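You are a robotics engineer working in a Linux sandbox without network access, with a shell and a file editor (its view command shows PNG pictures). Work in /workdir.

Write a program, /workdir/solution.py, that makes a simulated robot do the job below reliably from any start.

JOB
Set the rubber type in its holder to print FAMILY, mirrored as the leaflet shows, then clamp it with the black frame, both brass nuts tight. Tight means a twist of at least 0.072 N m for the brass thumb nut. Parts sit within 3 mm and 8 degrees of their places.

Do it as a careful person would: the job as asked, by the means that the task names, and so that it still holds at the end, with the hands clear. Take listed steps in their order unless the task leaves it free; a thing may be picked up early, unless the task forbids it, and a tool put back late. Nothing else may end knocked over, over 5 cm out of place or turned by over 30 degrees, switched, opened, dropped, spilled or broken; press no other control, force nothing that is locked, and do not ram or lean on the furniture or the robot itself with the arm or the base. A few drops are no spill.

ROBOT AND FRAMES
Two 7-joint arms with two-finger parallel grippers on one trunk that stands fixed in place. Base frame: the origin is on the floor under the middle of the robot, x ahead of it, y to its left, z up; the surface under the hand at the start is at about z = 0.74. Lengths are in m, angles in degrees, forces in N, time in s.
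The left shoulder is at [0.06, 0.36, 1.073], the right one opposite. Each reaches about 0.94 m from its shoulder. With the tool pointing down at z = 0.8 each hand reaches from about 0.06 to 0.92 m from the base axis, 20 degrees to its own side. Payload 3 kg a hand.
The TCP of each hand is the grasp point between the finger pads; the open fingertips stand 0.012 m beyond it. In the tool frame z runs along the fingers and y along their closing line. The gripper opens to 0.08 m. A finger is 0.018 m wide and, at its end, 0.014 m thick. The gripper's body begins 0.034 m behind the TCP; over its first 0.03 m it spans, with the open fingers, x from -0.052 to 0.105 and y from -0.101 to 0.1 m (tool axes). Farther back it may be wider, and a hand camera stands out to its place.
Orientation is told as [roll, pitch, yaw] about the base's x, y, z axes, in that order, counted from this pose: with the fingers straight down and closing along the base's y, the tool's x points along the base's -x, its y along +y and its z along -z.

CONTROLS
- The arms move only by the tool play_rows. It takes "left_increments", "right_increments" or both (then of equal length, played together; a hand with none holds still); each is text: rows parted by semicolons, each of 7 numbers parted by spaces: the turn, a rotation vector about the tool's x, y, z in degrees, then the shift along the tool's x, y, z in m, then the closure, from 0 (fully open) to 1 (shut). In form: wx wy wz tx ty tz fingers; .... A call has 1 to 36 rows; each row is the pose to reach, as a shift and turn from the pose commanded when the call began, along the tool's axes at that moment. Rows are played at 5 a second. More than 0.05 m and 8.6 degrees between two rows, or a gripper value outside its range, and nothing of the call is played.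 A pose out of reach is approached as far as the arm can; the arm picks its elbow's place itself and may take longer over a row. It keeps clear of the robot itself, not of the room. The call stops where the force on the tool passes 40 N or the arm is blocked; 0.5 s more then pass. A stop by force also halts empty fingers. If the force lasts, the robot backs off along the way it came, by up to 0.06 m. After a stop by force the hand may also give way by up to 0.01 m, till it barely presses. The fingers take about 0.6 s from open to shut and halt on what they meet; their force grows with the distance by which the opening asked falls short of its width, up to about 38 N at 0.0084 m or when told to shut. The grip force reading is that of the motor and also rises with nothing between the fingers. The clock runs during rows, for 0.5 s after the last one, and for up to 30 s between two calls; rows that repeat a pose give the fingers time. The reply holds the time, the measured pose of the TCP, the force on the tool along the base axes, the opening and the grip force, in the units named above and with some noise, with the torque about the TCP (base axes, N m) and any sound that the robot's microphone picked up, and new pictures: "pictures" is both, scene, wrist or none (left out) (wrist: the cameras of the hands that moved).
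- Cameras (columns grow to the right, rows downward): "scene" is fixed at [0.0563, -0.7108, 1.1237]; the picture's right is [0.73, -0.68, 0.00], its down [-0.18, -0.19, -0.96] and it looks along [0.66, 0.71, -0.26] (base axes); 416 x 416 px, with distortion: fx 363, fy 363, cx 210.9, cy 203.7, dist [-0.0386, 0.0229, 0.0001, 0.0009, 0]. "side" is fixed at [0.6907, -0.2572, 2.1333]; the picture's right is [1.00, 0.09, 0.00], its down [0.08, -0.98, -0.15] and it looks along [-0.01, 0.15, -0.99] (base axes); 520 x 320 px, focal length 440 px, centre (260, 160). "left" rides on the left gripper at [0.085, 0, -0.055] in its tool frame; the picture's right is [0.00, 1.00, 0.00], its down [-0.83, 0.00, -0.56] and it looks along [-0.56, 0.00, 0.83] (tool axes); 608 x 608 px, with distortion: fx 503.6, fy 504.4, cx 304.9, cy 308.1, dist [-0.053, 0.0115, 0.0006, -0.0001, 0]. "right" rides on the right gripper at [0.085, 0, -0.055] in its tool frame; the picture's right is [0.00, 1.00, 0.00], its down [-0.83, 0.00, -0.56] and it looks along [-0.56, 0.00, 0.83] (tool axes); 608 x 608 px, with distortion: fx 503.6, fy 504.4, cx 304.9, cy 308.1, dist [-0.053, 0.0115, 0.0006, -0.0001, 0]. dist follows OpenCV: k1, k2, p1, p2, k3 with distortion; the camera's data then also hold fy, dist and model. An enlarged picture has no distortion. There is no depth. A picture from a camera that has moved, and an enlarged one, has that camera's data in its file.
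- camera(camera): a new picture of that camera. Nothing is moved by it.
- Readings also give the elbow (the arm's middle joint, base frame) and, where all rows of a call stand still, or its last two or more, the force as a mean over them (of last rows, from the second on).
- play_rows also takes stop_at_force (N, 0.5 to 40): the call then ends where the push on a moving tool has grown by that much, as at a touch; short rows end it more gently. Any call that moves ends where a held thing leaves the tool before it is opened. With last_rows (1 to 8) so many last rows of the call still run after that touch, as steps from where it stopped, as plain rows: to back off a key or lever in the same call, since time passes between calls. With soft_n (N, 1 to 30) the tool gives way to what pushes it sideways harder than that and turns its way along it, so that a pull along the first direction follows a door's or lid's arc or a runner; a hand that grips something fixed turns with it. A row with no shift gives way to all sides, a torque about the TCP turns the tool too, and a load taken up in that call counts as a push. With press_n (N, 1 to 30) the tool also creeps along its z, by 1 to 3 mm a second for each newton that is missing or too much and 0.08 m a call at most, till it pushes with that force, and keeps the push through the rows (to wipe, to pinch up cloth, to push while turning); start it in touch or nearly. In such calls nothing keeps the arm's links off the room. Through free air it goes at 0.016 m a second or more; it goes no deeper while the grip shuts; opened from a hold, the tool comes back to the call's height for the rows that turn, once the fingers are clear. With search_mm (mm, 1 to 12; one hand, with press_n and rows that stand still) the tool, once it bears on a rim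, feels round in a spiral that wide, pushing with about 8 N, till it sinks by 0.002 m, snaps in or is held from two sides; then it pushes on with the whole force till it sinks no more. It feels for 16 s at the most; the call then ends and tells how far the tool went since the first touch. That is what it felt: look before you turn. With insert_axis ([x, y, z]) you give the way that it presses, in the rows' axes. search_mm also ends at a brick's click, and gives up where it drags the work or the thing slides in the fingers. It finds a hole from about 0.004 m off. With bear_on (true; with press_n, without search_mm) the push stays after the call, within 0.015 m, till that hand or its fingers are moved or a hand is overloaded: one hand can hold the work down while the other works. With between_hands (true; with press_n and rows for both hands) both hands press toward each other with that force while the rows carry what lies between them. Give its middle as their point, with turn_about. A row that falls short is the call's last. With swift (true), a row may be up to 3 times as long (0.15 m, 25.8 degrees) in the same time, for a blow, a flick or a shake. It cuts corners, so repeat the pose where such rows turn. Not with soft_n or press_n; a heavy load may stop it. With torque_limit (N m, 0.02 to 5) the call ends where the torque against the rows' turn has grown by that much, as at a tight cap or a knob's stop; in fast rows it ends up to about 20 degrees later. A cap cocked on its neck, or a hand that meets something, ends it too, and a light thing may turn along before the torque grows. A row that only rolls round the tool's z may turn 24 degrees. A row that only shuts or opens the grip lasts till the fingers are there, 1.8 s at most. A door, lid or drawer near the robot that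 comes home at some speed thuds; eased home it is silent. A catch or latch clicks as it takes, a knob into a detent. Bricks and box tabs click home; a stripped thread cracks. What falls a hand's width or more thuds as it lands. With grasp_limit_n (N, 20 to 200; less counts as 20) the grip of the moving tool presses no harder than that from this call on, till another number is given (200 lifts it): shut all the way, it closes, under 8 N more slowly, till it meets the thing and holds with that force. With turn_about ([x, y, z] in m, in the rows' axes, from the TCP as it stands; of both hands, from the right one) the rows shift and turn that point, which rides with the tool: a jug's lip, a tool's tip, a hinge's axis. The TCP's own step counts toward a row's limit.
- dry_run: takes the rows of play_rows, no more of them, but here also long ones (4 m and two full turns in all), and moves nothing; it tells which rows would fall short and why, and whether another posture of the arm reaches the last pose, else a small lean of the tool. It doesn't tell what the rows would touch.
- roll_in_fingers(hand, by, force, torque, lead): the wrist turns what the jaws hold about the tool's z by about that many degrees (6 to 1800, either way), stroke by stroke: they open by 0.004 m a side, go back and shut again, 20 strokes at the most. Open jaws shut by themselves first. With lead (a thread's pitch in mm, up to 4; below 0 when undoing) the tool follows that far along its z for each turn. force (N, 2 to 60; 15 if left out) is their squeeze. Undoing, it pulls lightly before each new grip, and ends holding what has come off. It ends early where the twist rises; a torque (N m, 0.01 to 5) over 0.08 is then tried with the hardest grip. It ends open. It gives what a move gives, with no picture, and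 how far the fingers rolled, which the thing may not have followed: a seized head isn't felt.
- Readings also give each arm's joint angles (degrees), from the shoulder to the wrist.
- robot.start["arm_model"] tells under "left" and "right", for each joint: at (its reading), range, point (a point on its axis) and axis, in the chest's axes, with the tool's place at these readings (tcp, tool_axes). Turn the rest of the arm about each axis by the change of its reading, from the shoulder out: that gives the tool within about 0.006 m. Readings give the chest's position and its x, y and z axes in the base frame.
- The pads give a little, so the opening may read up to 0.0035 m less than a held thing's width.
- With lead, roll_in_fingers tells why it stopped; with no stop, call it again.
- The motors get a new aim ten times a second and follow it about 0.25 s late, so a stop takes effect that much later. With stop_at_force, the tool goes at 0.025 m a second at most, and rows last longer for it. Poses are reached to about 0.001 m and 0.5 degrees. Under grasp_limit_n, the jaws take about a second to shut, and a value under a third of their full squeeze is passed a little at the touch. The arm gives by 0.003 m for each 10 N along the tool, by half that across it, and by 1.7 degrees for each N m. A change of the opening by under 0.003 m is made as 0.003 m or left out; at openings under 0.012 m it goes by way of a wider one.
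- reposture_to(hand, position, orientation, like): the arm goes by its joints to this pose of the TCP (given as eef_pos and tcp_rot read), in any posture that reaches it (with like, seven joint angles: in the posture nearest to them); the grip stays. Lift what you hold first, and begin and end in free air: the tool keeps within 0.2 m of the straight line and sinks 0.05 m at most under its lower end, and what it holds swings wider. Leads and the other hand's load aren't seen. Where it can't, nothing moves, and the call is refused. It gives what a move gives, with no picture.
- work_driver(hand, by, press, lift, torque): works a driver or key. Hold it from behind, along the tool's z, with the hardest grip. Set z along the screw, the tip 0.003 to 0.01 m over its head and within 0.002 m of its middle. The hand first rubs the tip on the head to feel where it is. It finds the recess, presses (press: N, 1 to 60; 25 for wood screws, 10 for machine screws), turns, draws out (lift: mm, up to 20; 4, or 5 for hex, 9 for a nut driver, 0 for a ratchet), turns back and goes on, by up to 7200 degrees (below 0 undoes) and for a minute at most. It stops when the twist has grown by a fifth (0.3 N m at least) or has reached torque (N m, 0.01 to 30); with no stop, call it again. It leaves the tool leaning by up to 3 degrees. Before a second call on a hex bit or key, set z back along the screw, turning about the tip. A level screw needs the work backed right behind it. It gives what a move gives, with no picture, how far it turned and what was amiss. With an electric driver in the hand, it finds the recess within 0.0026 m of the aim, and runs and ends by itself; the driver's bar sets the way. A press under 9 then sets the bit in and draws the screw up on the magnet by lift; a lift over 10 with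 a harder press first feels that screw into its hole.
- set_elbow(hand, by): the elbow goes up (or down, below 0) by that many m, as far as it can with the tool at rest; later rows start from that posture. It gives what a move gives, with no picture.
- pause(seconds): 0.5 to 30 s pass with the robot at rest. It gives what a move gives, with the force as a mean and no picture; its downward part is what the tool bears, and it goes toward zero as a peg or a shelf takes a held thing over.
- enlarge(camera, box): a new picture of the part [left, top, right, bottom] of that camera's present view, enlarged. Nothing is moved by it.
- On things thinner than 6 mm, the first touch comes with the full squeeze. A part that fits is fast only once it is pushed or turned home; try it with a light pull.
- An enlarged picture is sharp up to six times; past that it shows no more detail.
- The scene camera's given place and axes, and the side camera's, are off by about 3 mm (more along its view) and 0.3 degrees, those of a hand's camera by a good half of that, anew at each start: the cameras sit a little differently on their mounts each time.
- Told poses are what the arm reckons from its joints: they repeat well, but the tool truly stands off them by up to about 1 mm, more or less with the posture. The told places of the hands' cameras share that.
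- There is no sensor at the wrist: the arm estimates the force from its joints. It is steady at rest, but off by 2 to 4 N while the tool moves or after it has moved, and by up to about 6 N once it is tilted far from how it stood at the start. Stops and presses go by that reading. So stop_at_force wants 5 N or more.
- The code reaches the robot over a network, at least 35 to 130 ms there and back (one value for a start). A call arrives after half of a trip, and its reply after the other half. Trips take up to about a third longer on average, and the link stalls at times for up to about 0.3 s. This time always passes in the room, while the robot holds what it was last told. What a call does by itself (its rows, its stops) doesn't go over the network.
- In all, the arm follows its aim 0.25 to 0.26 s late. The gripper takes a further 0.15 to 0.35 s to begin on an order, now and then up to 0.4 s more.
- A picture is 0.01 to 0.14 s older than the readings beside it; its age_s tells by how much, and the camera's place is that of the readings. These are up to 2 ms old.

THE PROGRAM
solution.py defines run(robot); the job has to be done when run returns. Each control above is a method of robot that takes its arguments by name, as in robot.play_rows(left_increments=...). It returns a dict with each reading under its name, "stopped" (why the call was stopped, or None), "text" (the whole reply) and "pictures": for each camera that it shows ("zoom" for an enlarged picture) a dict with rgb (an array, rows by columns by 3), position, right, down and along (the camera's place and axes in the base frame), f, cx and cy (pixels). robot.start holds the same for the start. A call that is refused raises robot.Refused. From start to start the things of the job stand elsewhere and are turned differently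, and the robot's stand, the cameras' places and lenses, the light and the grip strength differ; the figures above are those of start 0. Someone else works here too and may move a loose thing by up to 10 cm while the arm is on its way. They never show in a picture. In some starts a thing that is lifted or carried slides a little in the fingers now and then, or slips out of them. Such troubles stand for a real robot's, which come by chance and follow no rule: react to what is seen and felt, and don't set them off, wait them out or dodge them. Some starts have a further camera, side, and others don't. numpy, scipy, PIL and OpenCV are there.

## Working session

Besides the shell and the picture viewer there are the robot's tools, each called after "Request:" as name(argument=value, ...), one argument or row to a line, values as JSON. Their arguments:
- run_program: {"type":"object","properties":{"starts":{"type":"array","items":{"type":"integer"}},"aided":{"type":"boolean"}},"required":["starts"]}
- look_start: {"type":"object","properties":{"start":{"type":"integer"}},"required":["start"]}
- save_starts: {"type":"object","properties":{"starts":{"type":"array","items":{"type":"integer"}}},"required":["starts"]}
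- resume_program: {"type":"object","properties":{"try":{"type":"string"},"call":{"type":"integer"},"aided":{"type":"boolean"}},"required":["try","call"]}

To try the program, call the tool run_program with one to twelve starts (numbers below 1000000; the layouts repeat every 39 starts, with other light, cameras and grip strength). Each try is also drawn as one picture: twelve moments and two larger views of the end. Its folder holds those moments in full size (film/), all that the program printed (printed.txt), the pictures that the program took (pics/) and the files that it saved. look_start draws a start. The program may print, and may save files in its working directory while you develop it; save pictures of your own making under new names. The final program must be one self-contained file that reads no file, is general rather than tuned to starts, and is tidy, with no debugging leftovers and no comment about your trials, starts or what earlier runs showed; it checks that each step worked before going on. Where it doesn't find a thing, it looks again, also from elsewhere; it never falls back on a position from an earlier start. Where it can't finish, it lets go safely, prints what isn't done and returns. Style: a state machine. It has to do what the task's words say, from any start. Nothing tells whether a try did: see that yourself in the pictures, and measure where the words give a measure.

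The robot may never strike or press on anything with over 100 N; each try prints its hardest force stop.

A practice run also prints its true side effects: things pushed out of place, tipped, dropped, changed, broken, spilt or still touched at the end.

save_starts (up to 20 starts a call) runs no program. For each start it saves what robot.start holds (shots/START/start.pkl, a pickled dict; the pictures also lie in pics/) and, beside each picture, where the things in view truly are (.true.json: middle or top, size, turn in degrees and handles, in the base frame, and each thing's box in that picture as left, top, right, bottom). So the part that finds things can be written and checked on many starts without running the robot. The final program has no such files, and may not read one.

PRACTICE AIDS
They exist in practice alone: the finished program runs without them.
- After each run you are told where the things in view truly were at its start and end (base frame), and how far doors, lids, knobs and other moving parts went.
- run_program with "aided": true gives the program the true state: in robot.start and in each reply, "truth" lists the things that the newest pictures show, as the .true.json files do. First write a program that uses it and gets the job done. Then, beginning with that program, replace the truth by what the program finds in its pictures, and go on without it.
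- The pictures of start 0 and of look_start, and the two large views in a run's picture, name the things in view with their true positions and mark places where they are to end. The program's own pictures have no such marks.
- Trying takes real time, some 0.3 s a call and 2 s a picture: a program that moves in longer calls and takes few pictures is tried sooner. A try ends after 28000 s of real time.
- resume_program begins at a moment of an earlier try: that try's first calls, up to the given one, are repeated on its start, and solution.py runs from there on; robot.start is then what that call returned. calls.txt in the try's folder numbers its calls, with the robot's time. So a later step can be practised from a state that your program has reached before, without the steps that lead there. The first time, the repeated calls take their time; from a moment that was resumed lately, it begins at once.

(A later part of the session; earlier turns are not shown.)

View /tmp/s.png

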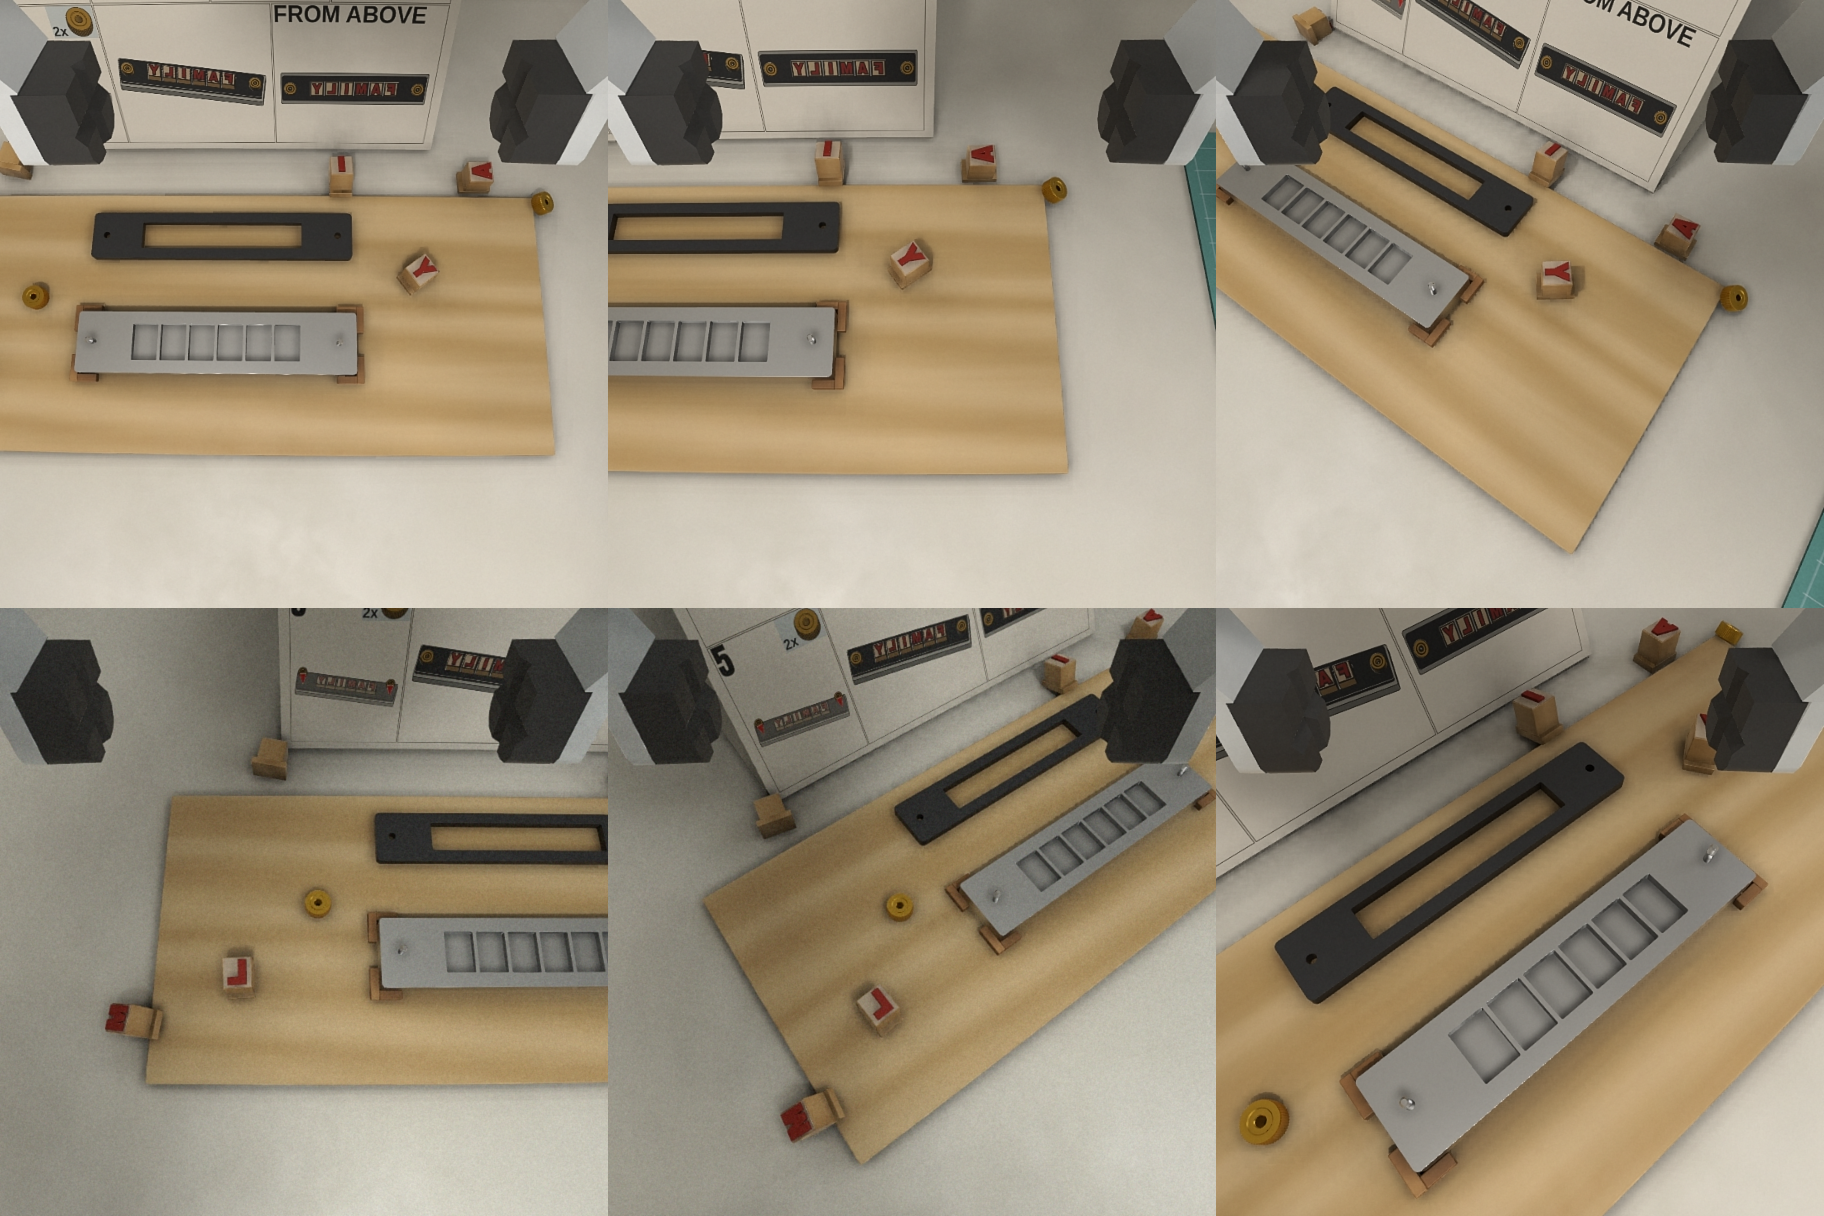

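View /tmp/p.png

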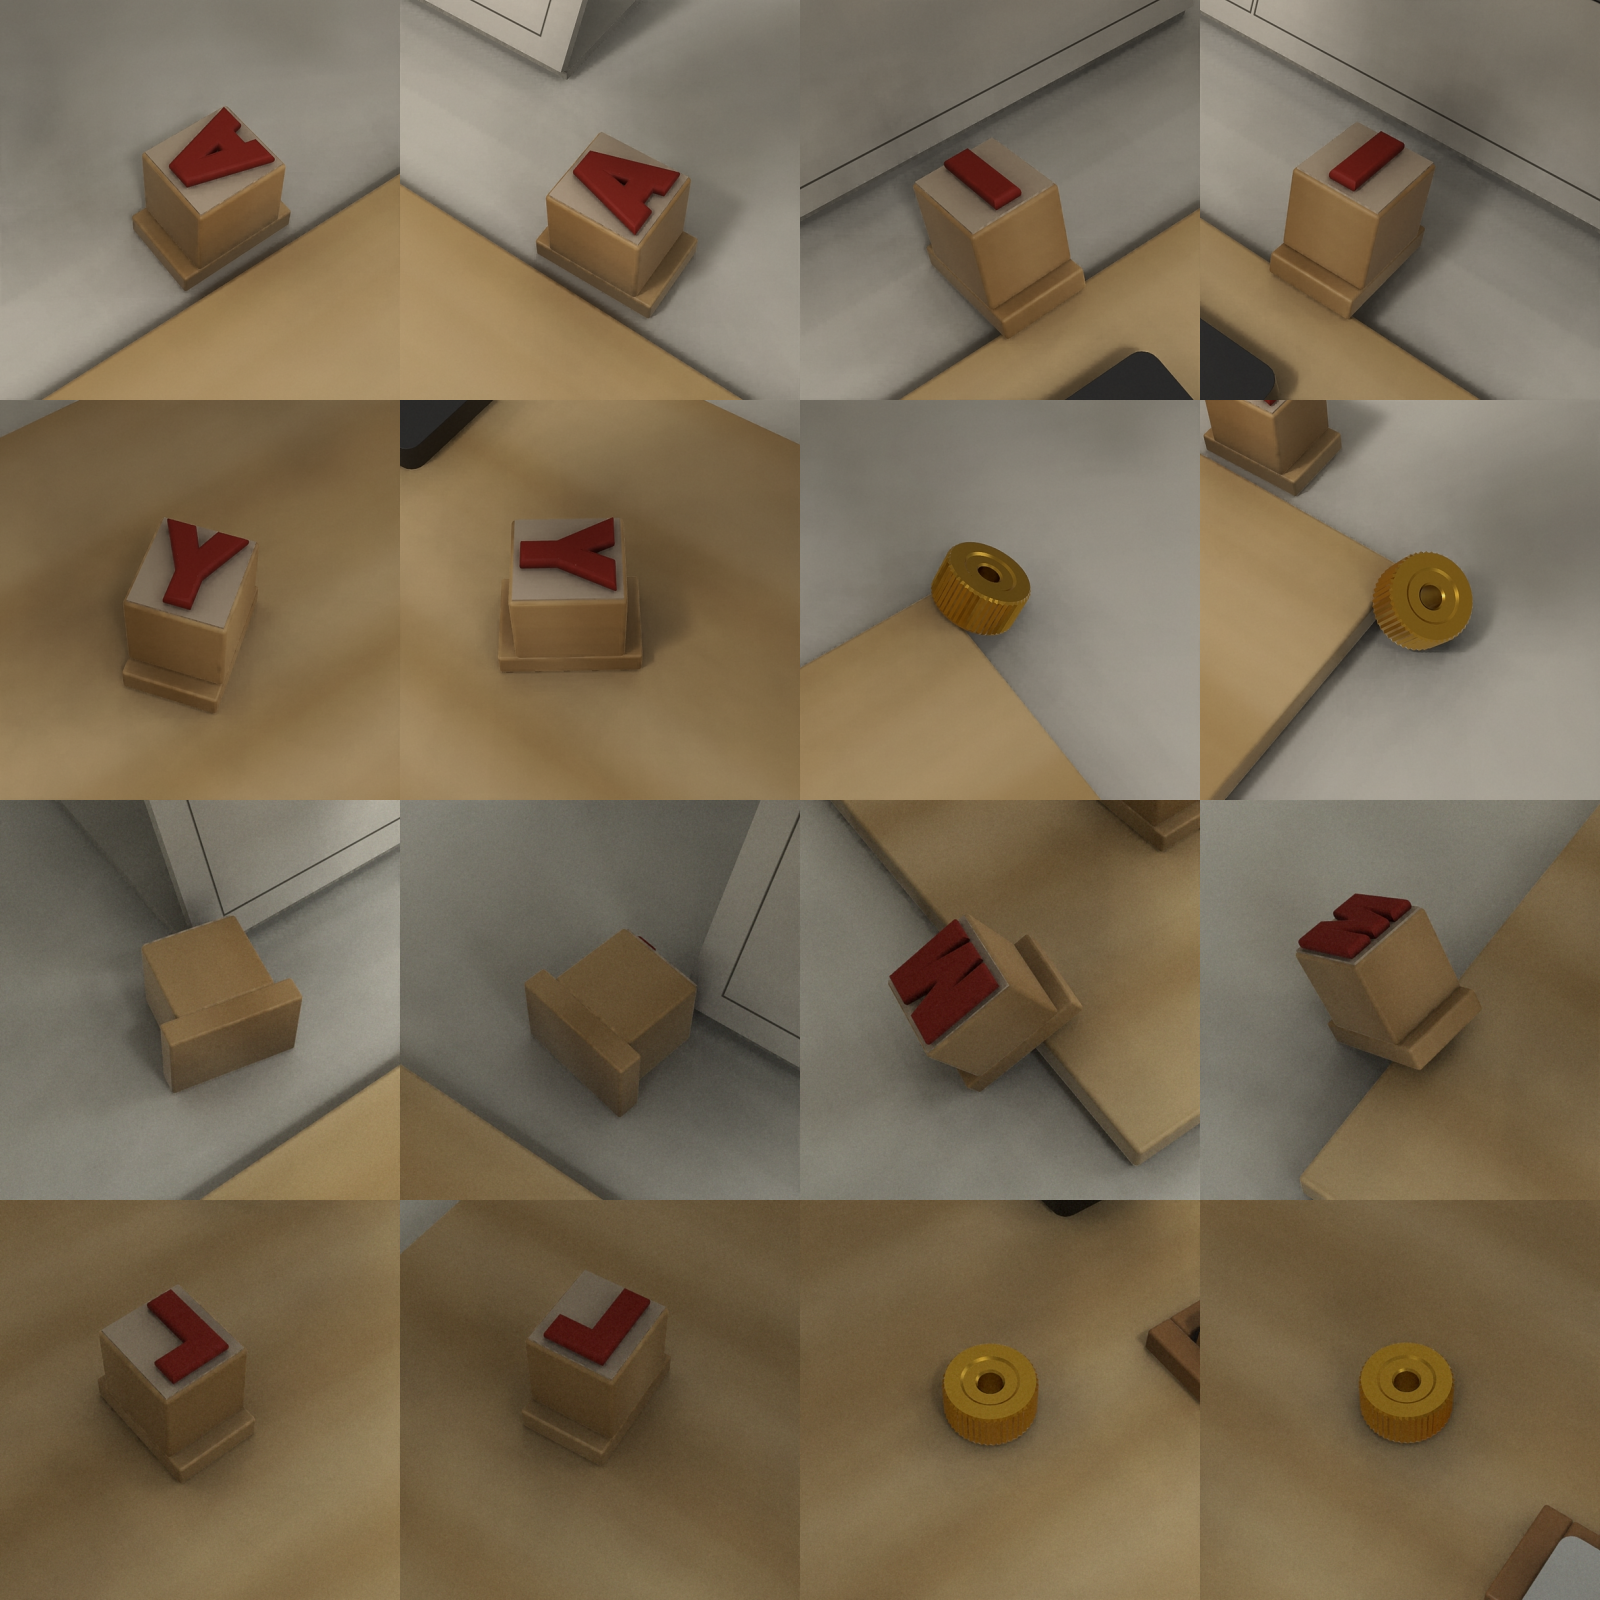

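Request:
run_program(
  starts=[0,3,4,5,9,10,14,15,19,21,22,23],
  aided=true,
)

```text
start 0: the program ran to its end; ended at 81 s after 49 calls; force stops 0; side effects: none; picture: runs/010_start0/film.png
truly, at the start (base frame, m): rubber type f middle [0.784, 0.125, 0.765], turned 15.0 degrees; rubber type a middle [0.774, -0.395, 0.761], turned 35.0 degrees; rubber type m middle [0.805, 0.264, 0.756], turned 94.0 degrees; rubber type i middle [0.752, -0.287, 0.765], turned 57.0 degrees; rubber type l middle [0.623, 0.18, 0.765], turned -87.0 degrees; rubber type y middle [0.829, -0.291, 0.761], turned 72.0 degrees; black clamp frame middle [0.787, -0.05, 0.753], turned -99.0 degrees; brass thumb nut middle [0.68, 0.13, 0.754], turned -90.0 degrees; brass thumb nut middle [0.605, -0.319, 0.754], turned 3.0 degrees; metal type holder middle [0.665, -0.07, 0.764], turned -90.0 degrees; rubber type board middle [0.69, -0.07, 0.748], turned -90.0 degrees; word stamp leaflet middle [0.947, -0.034, 0.873], turned -91.0 degrees; foam sticker f middle [0.64, -0.573, 0.754], turned -90.0 degrees
truly, at the end (base frame, m): rubber type f middle [0.784, 0.125, 0.765], turned 15.0 degrees; rubber type a middle [0.774, -0.395, 0.761], turned 35.0 degrees; rubber type m middle [0.805, 0.264, 0.756], turned 94.0 degrees; rubber type i middle [0.752, -0.287, 0.765], turned 57.0 degrees; rubber type l middle [0.623, 0.18, 0.765], turned -87.0 degrees; rubber type y middle [0.829, -0.291, 0.761], turned 72.0 degrees; black clamp frame middle [0.787, -0.05, 0.753], turned -99.0 degrees; brass thumb nut middle [0.68, 0.13, 0.754], turned -90.0 degrees; brass thumb nut middle [0.605, -0.319, 0.754], turned 3.0 degrees; foam sticker f middle [0.64, -0.573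, 0.754], turned -90.0 degrees; red foam heart middle [0.637, -0.639, 0.754], turned -90.0 degrees
parts 8 80.9

start 3: the program ran to its end; ended at 83 s after 49 calls; force stops 0; side effects: none; picture: runs/010_start3/film.png
truly, at the start (base frame, m): rubber type f middle [0.787, 0.107, 0.756], turned 26.0 degrees; rubber type a middle [0.541, -0.282, 0.765], turned -179.0 degrees; rubber type m middle [0.697, 0.215, 0.751], turned 85.0 degrees; rubber type i middle [0.787, -0.224, 0.751], turned -144.0 degrees; rubber type l middle [0.598, 0.178, 0.765], turned -96.0 degrees; rubber type y middle [0.705, -0.34, 0.765], turned -111.0 degrees; black clamp frame middle [0.72, -0.12, 0.753], turned -90.0 degrees; brass thumb nut middle [0.748, 0.031, 0.754], turned -99.0 degrees; brass thumb nut middle [0.776, -0.395, 0.75], turned 87.0 degrees; metal type holder middle [0.615, -0.12, 0.764], turned -90.0 degrees; rubber type board middle [0.64, -0.12, 0.748], turned -90.0 degrees; foam sticker f middle [0.59, -0.623, 0.754], turned -90.0 degrees; word stamp leaflet middle [0.915, -0.12, 0.873], turned -90.0 degrees; foam sticker p middle [0.668, -0.623, 0.754], turned -90.0 degrees
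truly, at the end (base frame, m): rubber type f middle [0.787, 0.107, 0.756], turned 26.0 degrees; rubber type a middle [0.541, -0.282, 0.765], turned -179.0 degrees; rubber type m middle [0.697, 0.215, 0.751], turned 85.0 degrees; rubber type i middle [0.787, -0.224, 0.751], turned -144.0 degrees; rubber type l middle [0.598, 0.178, 0.765], turned -96.0 degrees; rubber type y middle [0.705, -0.34, 0.765], turned -111.0 degrees; black clamp frame middle [0.72, -0.12, 0.753], turned -90.0 degrees; brass thumb nut middle [0.748, 0.031, 0.754], turned -99.0 degrees; brass thumb nut middle [0.776, -0.395, 0.75], turned 87.0 degrees; foam sticker f middle [0.59, -0.623, 0.754], turned -90.0 degrees; red foam heart middle [0.587, -0.689, 0.754], turned -90.0 degrees; foam sticker p middle [0.668, -0.623, 0.754], turned -90.0 degrees
parts 8 82.6

start 4: the program ran to its end; ended at 84 s after 49 calls; force stops 0; side effects: none; picture: runs/010_start4/film.png
truly, at the start (base frame, m): rubber type f middle [0.733, 0.084, 0.765], turned 46.0 degrees; rubber type a middle [0.676, -0.364, 0.765], turned 105.0 degrees; rubber type m middle [0.762, 0.22, 0.754], turned 180.0 degrees; rubber type i middle [0.8, -0.338, 0.751], turned -31.0 degrees; rubber type l middle [0.708, 0.186, 0.765], turned -20.0 degrees; rubber type y middle [0.699, -0.278, 0.765], turned -54.0 degrees; black clamp frame middle [0.72, -0.12, 0.753], turned -90.0 degrees; brass thumb nut middle [0.786, -0.051, 0.745], turned -150.0 degrees; brass thumb nut middle [0.531, -0.202, 0.754], turned 51.0 degrees; metal type holder middle [0.615, -0.12, 0.764], turned -90.0 degrees; rubber type board middle [0.64, -0.12, 0.748], turned -90.0 degrees
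truly, at the end (base frame, m): rubber type f middle [0.733, 0.084, 0.765], turned 46.0 degrees; rubber type a middle [0.676, -0.364, 0.765], turned 105.0 degrees; rubber type m middle [0.762, 0.22, 0.754], turned 180.0 degrees; rubber type i middle [0.8, -0.338, 0.751], turned -31.0 degrees; rubber type l middle [0.708, 0.186, 0.765], turned -20.0 degrees; rubber type y middle [0.699, -0.278, 0.765], turned -54.0 degrees; black clamp frame middle [0.72, -0.12, 0.753], turned -90.0 degrees; brass thumb nut middle [0.786, -0.051, 0.745], turned -150.0 degrees; brass thumb nut middle [0.531, -0.202, 0.754], turned 51.0 degrees; foam sticker f middle [0.59, -0.623, 0.754], turned -90.0 degrees; red foam heart middle [0.587, -0.689, 0.754], turned -90.0 degrees; foam sticker p middle [0.668, -0.623, 0.754], turned -90.0 degrees
parts 8 84.0

start 5: the program ran to its end; ended at 80 s after 49 calls; force stops 0; side effects: none; picture: runs/010_start5/film.png
truly, at the start (base frame, m): rubber type f middle [0.683, 0.223, 0.765], turned -54.0 degrees; rubber type a middle [0.638, -0.304, 0.751], turned 132.0 degrees; rubber type m middle [0.594, 0.076, 0.765], turned 142.0 degrees; rubber type i middle [0.68, -0.168, 0.765], turned -10.0 degrees; rubber type l middle [0.627, 0.359, 0.76], turned 156.0 degrees; rubber type y middle [0.792, -0.192, 0.765], turned -124.0 degrees; black clamp frame middle [0.77, 0.03, 0.753], turned -90.0 degrees; brass thumb nut middle [0.84, 0.026, 0.745], turned -85.0 degrees; brass thumb nut middle [0.629, -0.245, 0.754], turned -79.0 degrees; metal type holder middle [0.665, 0.03, 0.764], turned -90.0 degrees; rubber type board middle [0.69, 0.03, 0.748], turned -90.0 degrees
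truly, at the end (base frame, m): rubber type f middle [0.683, 0.223, 0.765], turned -54.0 degrees; rubber type a middle [0.638, -0.304, 0.751], turned 132.0 degrees; rubber type m middle [0.594, 0.076, 0.765], turned 142.0 degrees; rubber type i middle [0.68, -0.168, 0.765], turned -10.0 degrees; rubber type l middle [0.627, 0.359, 0.76], turned 156.0 degrees; rubber type y middle [0.792, -0.192, 0.765], turned -124.0 degrees; black clamp frame middle [0.77, 0.03, 0.753], turned -90.0 degrees; brass thumb nut middle [0.84, 0.026, 0.745], turned -85.0 degrees; brass thumb nut middle [0.629, -0.245, 0.754], turned -79.0 degrees; foam sticker f middle [0.64, -0.473, 0.754], turned -90.0 degrees; red foam heart middle [0.637, -0.539, 0.754], turned -90.0 degrees; foam sticker o middle [0.64, -0.605, 0.754], turned -90.0 degrees; foam sticker p middle [0.718, -0.473, 0.754], turned -90.0 degrees; foam sticker c middle [0.718, -0.539, 0.754], turned -90.0 degrees
OFF left None (np.float64(0.003234192325759338), np.float64(0.5747595301856292)) t: 80.2
left_eef_pos: [0.3793, 0.4206, 1.0169]
left_tcp_rot: [-0.2, -0.5, -0.2]
left_force: [0.9, -0.7, -0.3]
left_mean force: [0.48, -0.21, -0.19]
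left_torque: [0.05, 0.08, 0.08]
left_opening: 0.0802
parts 8 80.2

start 9: the program ran to its end; ended at 81 s after 49 calls; force stops 0; side effects: none; picture: runs/010_start9/film.png
truly, at the start (base frame, m): rubber type f middle [0.779, 0.118, 0.761], turned 54.0 degrees; rubber type a middle [0.749, -0.252, 0.765], turned 141.0 degrees; rubber type m middle [0.621, 0.223, 0.765], turned -10.0 degrees; rubber type i middle [0.65, -0.237, 0.765], turned 9.0 degrees; rubber type l middle [0.572, 0.245, 0.765], turned 66.0 degrees; rubber type y middle [0.695, -0.183, 0.765], turned 7.0 degrees; black clamp frame middle [0.757, -0.071, 0.753], turned -90.0 degrees; brass thumb nut middle [0.754, 0.162, 0.754], turned 96.0 degrees; brass thumb nut middle [0.778, -0.347, 0.745], turned 112.0 degrees; metal type holder middle [0.615, -0.02, 0.764], turned -90.0 degrees; rubber type board middle [0.64, -0.02, 0.748], turned -90.0 degrees; word stamp leaflet middle [0.915, -0.02, 0.873], turned -90.0 degrees; foam sticker p middle [0.668, -0.523, 0.754], turned -90.0 degrees
truly, at the end (base frame, m): rubber type f middle [0.779, 0.118, 0.761], turned 54.0 degrees; rubber type a middle [0.749, -0.252, 0.765], turned 141.0 degrees; rubber type m middle [0.621, 0.223, 0.765], turned -10.0 degrees; rubber type i middle [0.65, -0.237, 0.765], turned 9.0 degrees; rubber type l middle [0.572, 0.245, 0.765], turned 66.0 degrees; rubber type y middle [0.695, -0.183, 0.765], turned 7.0 degrees; black clamp frame middle [0.757, -0.071, 0.753], turned -90.0 degrees; brass thumb nut middle [0.754, 0.162, 0.754], turned 96.0 degrees; brass thumb nut middle [0.778, -0.347, 0.745], turned 112.0 degrees; foam sticker f middle [0.59, -0.523, 0.754], turned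 -90.0 degrees; red foam heart middle [0.587, -0.589, 0.754], turned -90.0 degrees; foam sticker p middle [0.668, -0.523, 0.754], turned -90.0 degrees; foam sticker o middle [0.59, -0.655, 0.754], turned -90.0 degrees; foam sticker c middle [0.668, -0.589, 0.754], turned -90.0 degrees
parts 8 81.0

start 10: the program ran to its end; ended at 81 s after 49 calls; force stops 0; side effects: none; picture: runs/010_start10/film.png
truly, at the start (base frame, m): rubber type f middle [0.838, 0.092, 0.756], turned -101.0 degrees; rubber type a middle [0.631, -0.181, 0.765], turned -71.0 degrees; rubber type m middle [0.712, 0.358, 0.76], turned -173.0 degrees; rubber type i middle [0.666, -0.135, 0.765], turned -85.0 degrees; rubber type l middle [0.616, 0.244, 0.765], turned 152.0 degrees; rubber type y middle [0.754, -0.162, 0.765], turned 142.0 degrees; black clamp frame middle [0.77, 0.03, 0.753], turned -90.0 degrees; brass thumb nut middle [0.752, 0.212, 0.754], turned 140.0 degrees; brass thumb nut middle [0.765, -0.241, 0.754], turned -19.0 degrees; metal type holder middle [0.665, 0.03, 0.764], turned -90.0 degrees; rubber type board middle [0.69, 0.03, 0.748], turned -90.0 degrees; word stamp leaflet middle [0.965, 0.03, 0.873], turned -90.0 degrees; foam sticker f middle [0.64, -0.473, 0.754], turned -90.0 degrees; foam sticker p middle [0.718, -0.473, 0.754], turned -90.0 degrees; foam sticker r middle [0.796, -0.473, 0.754], turned -90.0 degrees
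truly, at the end (base frame, m): rubber type f middle [0.838, 0.092, 0.756], turned -101.0 degrees; rubber type a middle [0.631, -0.181, 0.765], turned -71.0 degrees; rubber type m middle [0.712, 0.358, 0.76], turned -173.0 degrees; rubber type i middle [0.666, -0.135, 0.765], turned -85.0 degrees; rubber type l middle [0.616, 0.244, 0.765], turned 152.0 degrees; rubber type y middle [0.754, -0.162, 0.765], turned 142.0 degrees; black clamp frame middle [0.77, 0.03, 0.753], turned -90.0 degrees; brass thumb nut middle [0.752, 0.212, 0.754], turned 140.0 degrees; brass thumb nut middle [0.765, -0.241, 0.754], turned -19.0 degrees; foam sticker f middle [0.64, -0.473, 0.754], turned -90.0 degrees; red foam heart middle [0.637, -0.539, 0.754], turned -90.0 degrees; foam sticker o middle [0.64, -0.605, 0.754], turned -90.0 degrees; foam sticker p middle [0.718, -0.473, 0.754], turned -90.0 degrees; foam sticker c middle [0.718, -0.539, 0.754], turned -90.0 degrees
parts 8 81.2

start 14: the program ran to its end; ended at 81 s after 49 calls; force stops 0; side effects: none; picture: runs/010_start14/film.png
truly, at the start (base frame, m): rubber type f middle [0.728, 0.046, 0.765], turned -87.0 degrees; rubber type a middle [0.752, -0.395, 0.765], turned -133.0 degrees; rubber type m middle [0.613, 0.156, 0.765], turned 177.0 degrees; rubber type i middle [0.775, -0.279, 0.762], turned 83.0 degrees; rubber type l middle [0.581, 0.221, 0.751], turned 132.0 degrees; rubber type y middle [0.662, -0.319, 0.765], turned 16.0 degrees; black clamp frame middle [0.72, -0.12, 0.753], turned -90.0 degrees; brass thumb nut middle [0.781, 0.017, 0.745], turned 40.0 degrees; brass thumb nut middle [0.553, -0.142, 0.754], turned -164.0 degrees; metal type holder middle [0.615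, -0.12, 0.764], turned -90.0 degrees; rubber type board middle [0.64, -0.12, 0.748], turned -90.0 degrees; word stamp leaflet middle [0.914, -0.137, 0.873], turned -90.0 degrees
truly, at the end (base frame, m): rubber type f middle [0.728, 0.046, 0.765], turned -87.0 degrees; rubber type a middle [0.752, -0.395, 0.765], turned -133.0 degrees; rubber type m middle [0.613, 0.156, 0.765], turned 177.0 degrees; rubber type i middle [0.775, -0.279, 0.762], turned 83.0 degrees; rubber type l middle [0.581, 0.221, 0.751], turned 132.0 degrees; rubber type y middle [0.662, -0.319, 0.765], turned 16.0 degrees; black clamp frame middle [0.72, -0.12, 0.753], turned -90.0 degrees; brass thumb nut middle [0.781, 0.017, 0.745], turned 40.0 degrees; brass thumb nut middle [0.553, -0.142, 0.754], turned -164.0 degrees; foam sticker f middle [0.59, -0.623, 0.754], turned -90.0 degrees; red foam heart middle [0.587, -0.689, 0.754], turned -90.0 degrees; foam sticker p middle [0.668, -0.623, 0.754], turned -90.0 degrees
parts 8 80.5

start 15: the program ran to its end; ended at 79 s after 49 calls; force stops 0; side effects: none; picture: runs/010_start15/film.png
truly, at the start (base frame, m): rubber type f middle [0.785, -0.102, 0.76], turned -99.0 degrees; rubber type a middle [0.671, -0.346, 0.76], turned 165.0 degrees; rubber type m middle [0.57, 0.3, 0.762], turned 40.0 degrees; rubber type i middle [0.778, -0.235, 0.761], turned -42.0 degrees; rubber type l middle [0.63, 0.245, 0.765], turned 29.0 degrees; rubber type y middle [0.784, 0.005, 0.76], turned -132.0 degrees; black clamp frame middle [0.72, -0.02, 0.753], turned -90.0 degrees; brass thumb nut middle [0.652, 0.178, 0.754], turned -98.0 degrees; brass thumb nut middle [0.539, -0.252, 0.754], turned 83.0 degrees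; metal type holder middle [0.615, -0.02, 0.764], turned -90.0 degrees; rubber type board middle [0.64, -0.02, 0.748], turned -90.0 degrees; word stamp leaflet middle [0.918, -0.04, 0.873], turned -90.0 degrees; foam sticker p middle [0.668, -0.523, 0.754], turned -90.0 degrees; foam sticker f middle [0.59, -0.523, 0.754], turned -90.0 degrees; foam sticker r middle [0.746, -0.523, 0.754], turned -90.0 degrees
truly, at the end (base frame, m): rubber type f middle [0.785, -0.102, 0.76], turned -99.0 degrees; rubber type a middle [0.671, -0.346, 0.76], turned 165.0 degrees; rubber type m middle [0.57, 0.3, 0.762], turned 40.0 degrees; rubber type i middle [0.778, -0.235, 0.761], turned -42.0 degrees; rubber type l middle [0.63, 0.245, 0.765], turned 29.0 degrees; rubber type y middle [0.784, 0.005, 0.76], turned -132.0 degrees; black clamp frame middle [0.72, -0.02, 0.753], turned -90.0 degrees; brass thumb nut middle [0.652, 0.178, 0.754], turned -98.0 degrees; brass thumb nut middle [0.539, -0.252, 0.754], turned 83.0 degrees; foam sticker f middle [0.59, -0.523, 0.754], turned -90.0 degrees; red foam heart middle [0.587, -0.589, 0.754], turned -90.0 degrees; foam sticker p middle [0.668, -0.523, 0.754], turned -90.0 degrees; foam sticker o middle [0.59, -0.655, 0.754], turned -90.0 degrees; foam sticker c middle [0.668, -0.589, 0.754], turned -90.0 degrees
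parts 8 79.4

start 19: the program ran to its end; ended at 80 s after 49 calls; force stops 0; side effects: none; picture: runs/010_start19/film.png
truly, at the start (base frame, m): rubber type f middle [0.768, 0.256, 0.765], turned 31.0 degrees; rubber type a middle [0.584, -0.12, 0.765], turned 153.0 degrees; rubber type m middle [0.637, 0.377, 0.751], turned -114.0 degrees; rubber type i middle [0.845, -0.193, 0.756], turned -155.0 degrees; rubber type l middle [0.643, 0.283, 0.765], turned -170.0 degrees; rubber type y middle [0.814, -0.143, 0.765], turned -69.0 degrees; black clamp frame middle [0.77, 0.03, 0.753], turned -90.0 degrees; brass thumb nut middle [0.821, 0.244, 0.751], turned -104.0 degrees; brass thumb nut middle [0.653, -0.298, 0.745], turned 74.0 degrees; metal type holder middle [0.665, 0.03, 0.764], turned -90.0 degrees; rubber type board middle [0.69, 0.03, 0.748], turned -90.0 degrees; foam sticker f middle [0.64, -0.473, 0.754], turned -90.0 degrees; foam sticker p middle [0.718, -0.473, 0.754], turned -90.0 degrees; foam sticker r middle [0.796, -0.473, 0.754], turned -90.0 degrees; word stamp leaflet middle [0.953, 0.055, 0.873], turned -89.0 degrees; red foam heart middle [0.637, -0.539, 0.754], turned -90.0 degrees
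truly, at the end (base frame, m): rubber type f middle [0.768, 0.256, 0.765], turned 31.0 degrees; rubber type a middle [0.584, -0.12, 0.765], turned 153.0 degrees; rubber type m middle [0.637, 0.377, 0.751], turned -114.0 degrees; rubber type i middle [0.845, -0.193, 0.756], turned -155.0 degrees; rubber type l middle [0.643, 0.283, 0.765], turned -170.0 degrees; rubber type y middle [0.814, -0.143, 0.765], turned -69.0 degrees; black clamp frame middle [0.77, 0.03, 0.753], turned -90.0 degrees; brass thumb nut middle [0.821, 0.244, 0.751], turned -104.0 degrees; brass thumb nut middle [0.653, -0.298, 0.745], turned 74.0 degrees; foam sticker f middle [0.64, -0.473, 0.754], turned -90.0 degrees; red foam heart middle [0.637, -0.539, 0.754], turned -90.0 degrees; foam sticker o middle [0.64, -0.605, 0.754], turned -90.0 degrees; foam sticker p middle [0.718, -0.473, 0.754], turned -90.0 degrees; foam sticker c middle [0.718, -0.539, 0.754], turned -90.0 degrees
parts 8 80.3

start 21: the program ran to its end; ended at 81 s after 49 calls; force stops 0; side effects: none; picture: runs/010_start21/film.png
truly, at the start (base frame, m): rubber type f middle [0.793, 0.158, 0.765], turned -155.0 degrees; rubber type a middle [0.673, -0.235, 0.765], turned 136.0 degrees; rubber type m middle [0.718, 0.235, 0.765], turned -175.0 degrees; rubber type i middle [0.793, -0.24, 0.765], turned 20.0 degrees; rubber type l middle [0.656, 0.263, 0.765], turned -37.0 degrees; rubber type y middle [0.851, -0.227, 0.765], turned 176.0 degrees; black clamp frame middle [0.82, -0.02, 0.753], turned -90.0 degrees; brass thumb nut middle [0.873, 0.137, 0.75], turned 15.0 degrees; brass thumb nut middle [0.785, -0.295, 0.754], turned -26.0 degrees; metal type holder middle [0.715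, -0.02, 0.764], turned -90.0 degrees; rubber type board middle [0.74, -0.02, 0.748], turned -90.0 degrees; foam sticker f middle [0.69, -0.523, 0.754], turned -90.0 degrees
truly, at the end (base frame, m): rubber type f middle [0.793, 0.158, 0.765], turned -155.0 degrees; rubber type a middle [0.673, -0.235, 0.765], turned 136.0 degrees; rubber type m middle [0.718, 0.235, 0.765], turned -175.0 degrees; rubber type i middle [0.793, -0.24, 0.765], turned 20.0 degrees; rubber type l middle [0.656, 0.263, 0.765], turned -37.0 degrees; rubber type y middle [0.851, -0.227, 0.765], turned 176.0 degrees; black clamp frame middle [0.82, -0.02, 0.753], turned -90.0 degrees; brass thumb nut middle [0.873, 0.137, 0.75], turned 15.0 degrees; brass thumb nut middle [0.785, -0.295, 0.754], turned -26.0 degrees; foam sticker f middle [0.69, -0.523, 0.754], turned -90.0 degrees; red foam heart middle [0.687, -0.589, 0.754], turned -90.0 degrees
parts 8 81.4

start 22: the program ran to its end; ended at 81 s after 49 calls; force stops 0; side effects: none; picture: runs/010_start22/film.png
truly, at the start (base frame, m): rubber type f middle [0.805, 0.207, 0.765], turned 92.0 degrees; rubber type a middle [0.736, -0.269, 0.765], turned 104.0 degrees; rubber type m middle [0.713, 0.264, 0.765], turned 97.0 degrees; rubber type i middle [0.827, -0.237, 0.765], turned -119.0 degrees; rubber type l middle [0.644, 0.227, 0.765], turned -173.0 degrees; rubber type y middle [0.815, -0.184, 0.765], turned 74.0 degrees; black clamp frame middle [0.82, -0.02, 0.753], turned -90.0 degrees; brass thumb nut middle [0.857, 0.154, 0.754], turned 142.0 degrees; brass thumb nut middle [0.651, -0.073, 0.754], turned 64.0 degrees; metal type holder middle [0.715, -0.02, 0.764], turned -90.0 degrees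; rubber type board middle [0.74, -0.02, 0.748], turned -90.0 degrees
truly, at the end (base frame, m): rubber type f middle [0.805, 0.207, 0.765], turned 92.0 degrees; rubber type a middle [0.736, -0.269, 0.765], turned 104.0 degrees; rubber type m middle [0.713, 0.264, 0.765], turned 97.0 degrees; rubber type i middle [0.827, -0.237, 0.765], turned -119.0 degrees; rubber type l middle [0.644, 0.227, 0.765], turned -173.0 degrees; rubber type y middle [0.815, -0.184, 0.765], turned 74.0 degrees; black clamp frame middle [0.82, -0.02, 0.753], turned -90.0 degrees; brass thumb nut middle [0.857, 0.154, 0.754], turned 142.0 degrees; brass thumb nut middle [0.651, -0.073, 0.754], turned 64.0 degrees; foam sticker f middle [0.69, -0.523, 0.754], turned -90.0 degrees; red foam heart middle [0.687, -0.589, 0.754], turned -90.0 degrees
parts 8 81.5

start 23: the program ran to its end; ended at 80 s after 49 calls; force stops 0; side effects: none; picture: runs/010_start23/film.png
truly, at the start (base frame, m): rubber type f middle [0.726, 0.195, 0.765], turned -32.0 degrees; rubber type a middle [0.628, -0.348, 0.76], turned -27.0 degrees; rubber type m middle [0.563, 0.178, 0.765], turned -88.0 degrees; rubber type i middle [0.796, -0.209, 0.751], turned 13.0 degrees; rubber type l middle [0.581, 0.272, 0.765], turned -169.0 degrees; rubber type y middle [0.698, -0.195, 0.765], turned -102.0 degrees; black clamp frame middle [0.744, -0.007, 0.753], turned 75.0 degrees; brass thumb nut middle [0.625, 0.166, 0.754], turned 151.0 degrees; brass thumb nut middle [0.583, -0.243, 0.754], turned 104.0 degrees; metal type holder middle [0.615, -0.02, 0.764], turned -90.0 degrees; rubber type board middle [0.64, -0.02, 0.748], turned -90.0 degrees; word stamp leaflet middle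 [0.915, -0.012, 0.873], turned -91.0 degrees
truly, at the end (base frame, m): rubber type f middle [0.726, 0.195, 0.765], turned -32.0 degrees; rubber type a middle [0.628, -0.348, 0.76], turned -27.0 degrees; rubber type m middle [0.563, 0.178, 0.765], turned -88.0 degrees; rubber type i middle [0.796, -0.209, 0.751], turned 13.0 degrees; rubber type l middle [0.581, 0.272, 0.765], turned -169.0 degrees; rubber type y middle [0.698, -0.195, 0.765], turned -102.0 degrees; black clamp frame middle [0.744, -0.007, 0.753], turned 75.0 degrees; brass thumb nut middle [0.625, 0.166, 0.754], turned 151.0 degrees; brass thumb nut middle [0.583, -0.243, 0.754], turned 104.0 degrees; foam sticker f middle [0.59, -0.523, 0.754], turned -90.0 degrees; red foam heart middle [0.587, -0.589, 0.754], turned -90.0 degrees; foam sticker p middle [0.668, -0.523, 0.754], turned -90.0 degrees; foam sticker o middle [0.59, -0.655, 0.754], turned -90.0 degrees; foam sticker c middle [0.668, -0.589, 0.754], turned -90.0 degrees
parts 8 80.3
```

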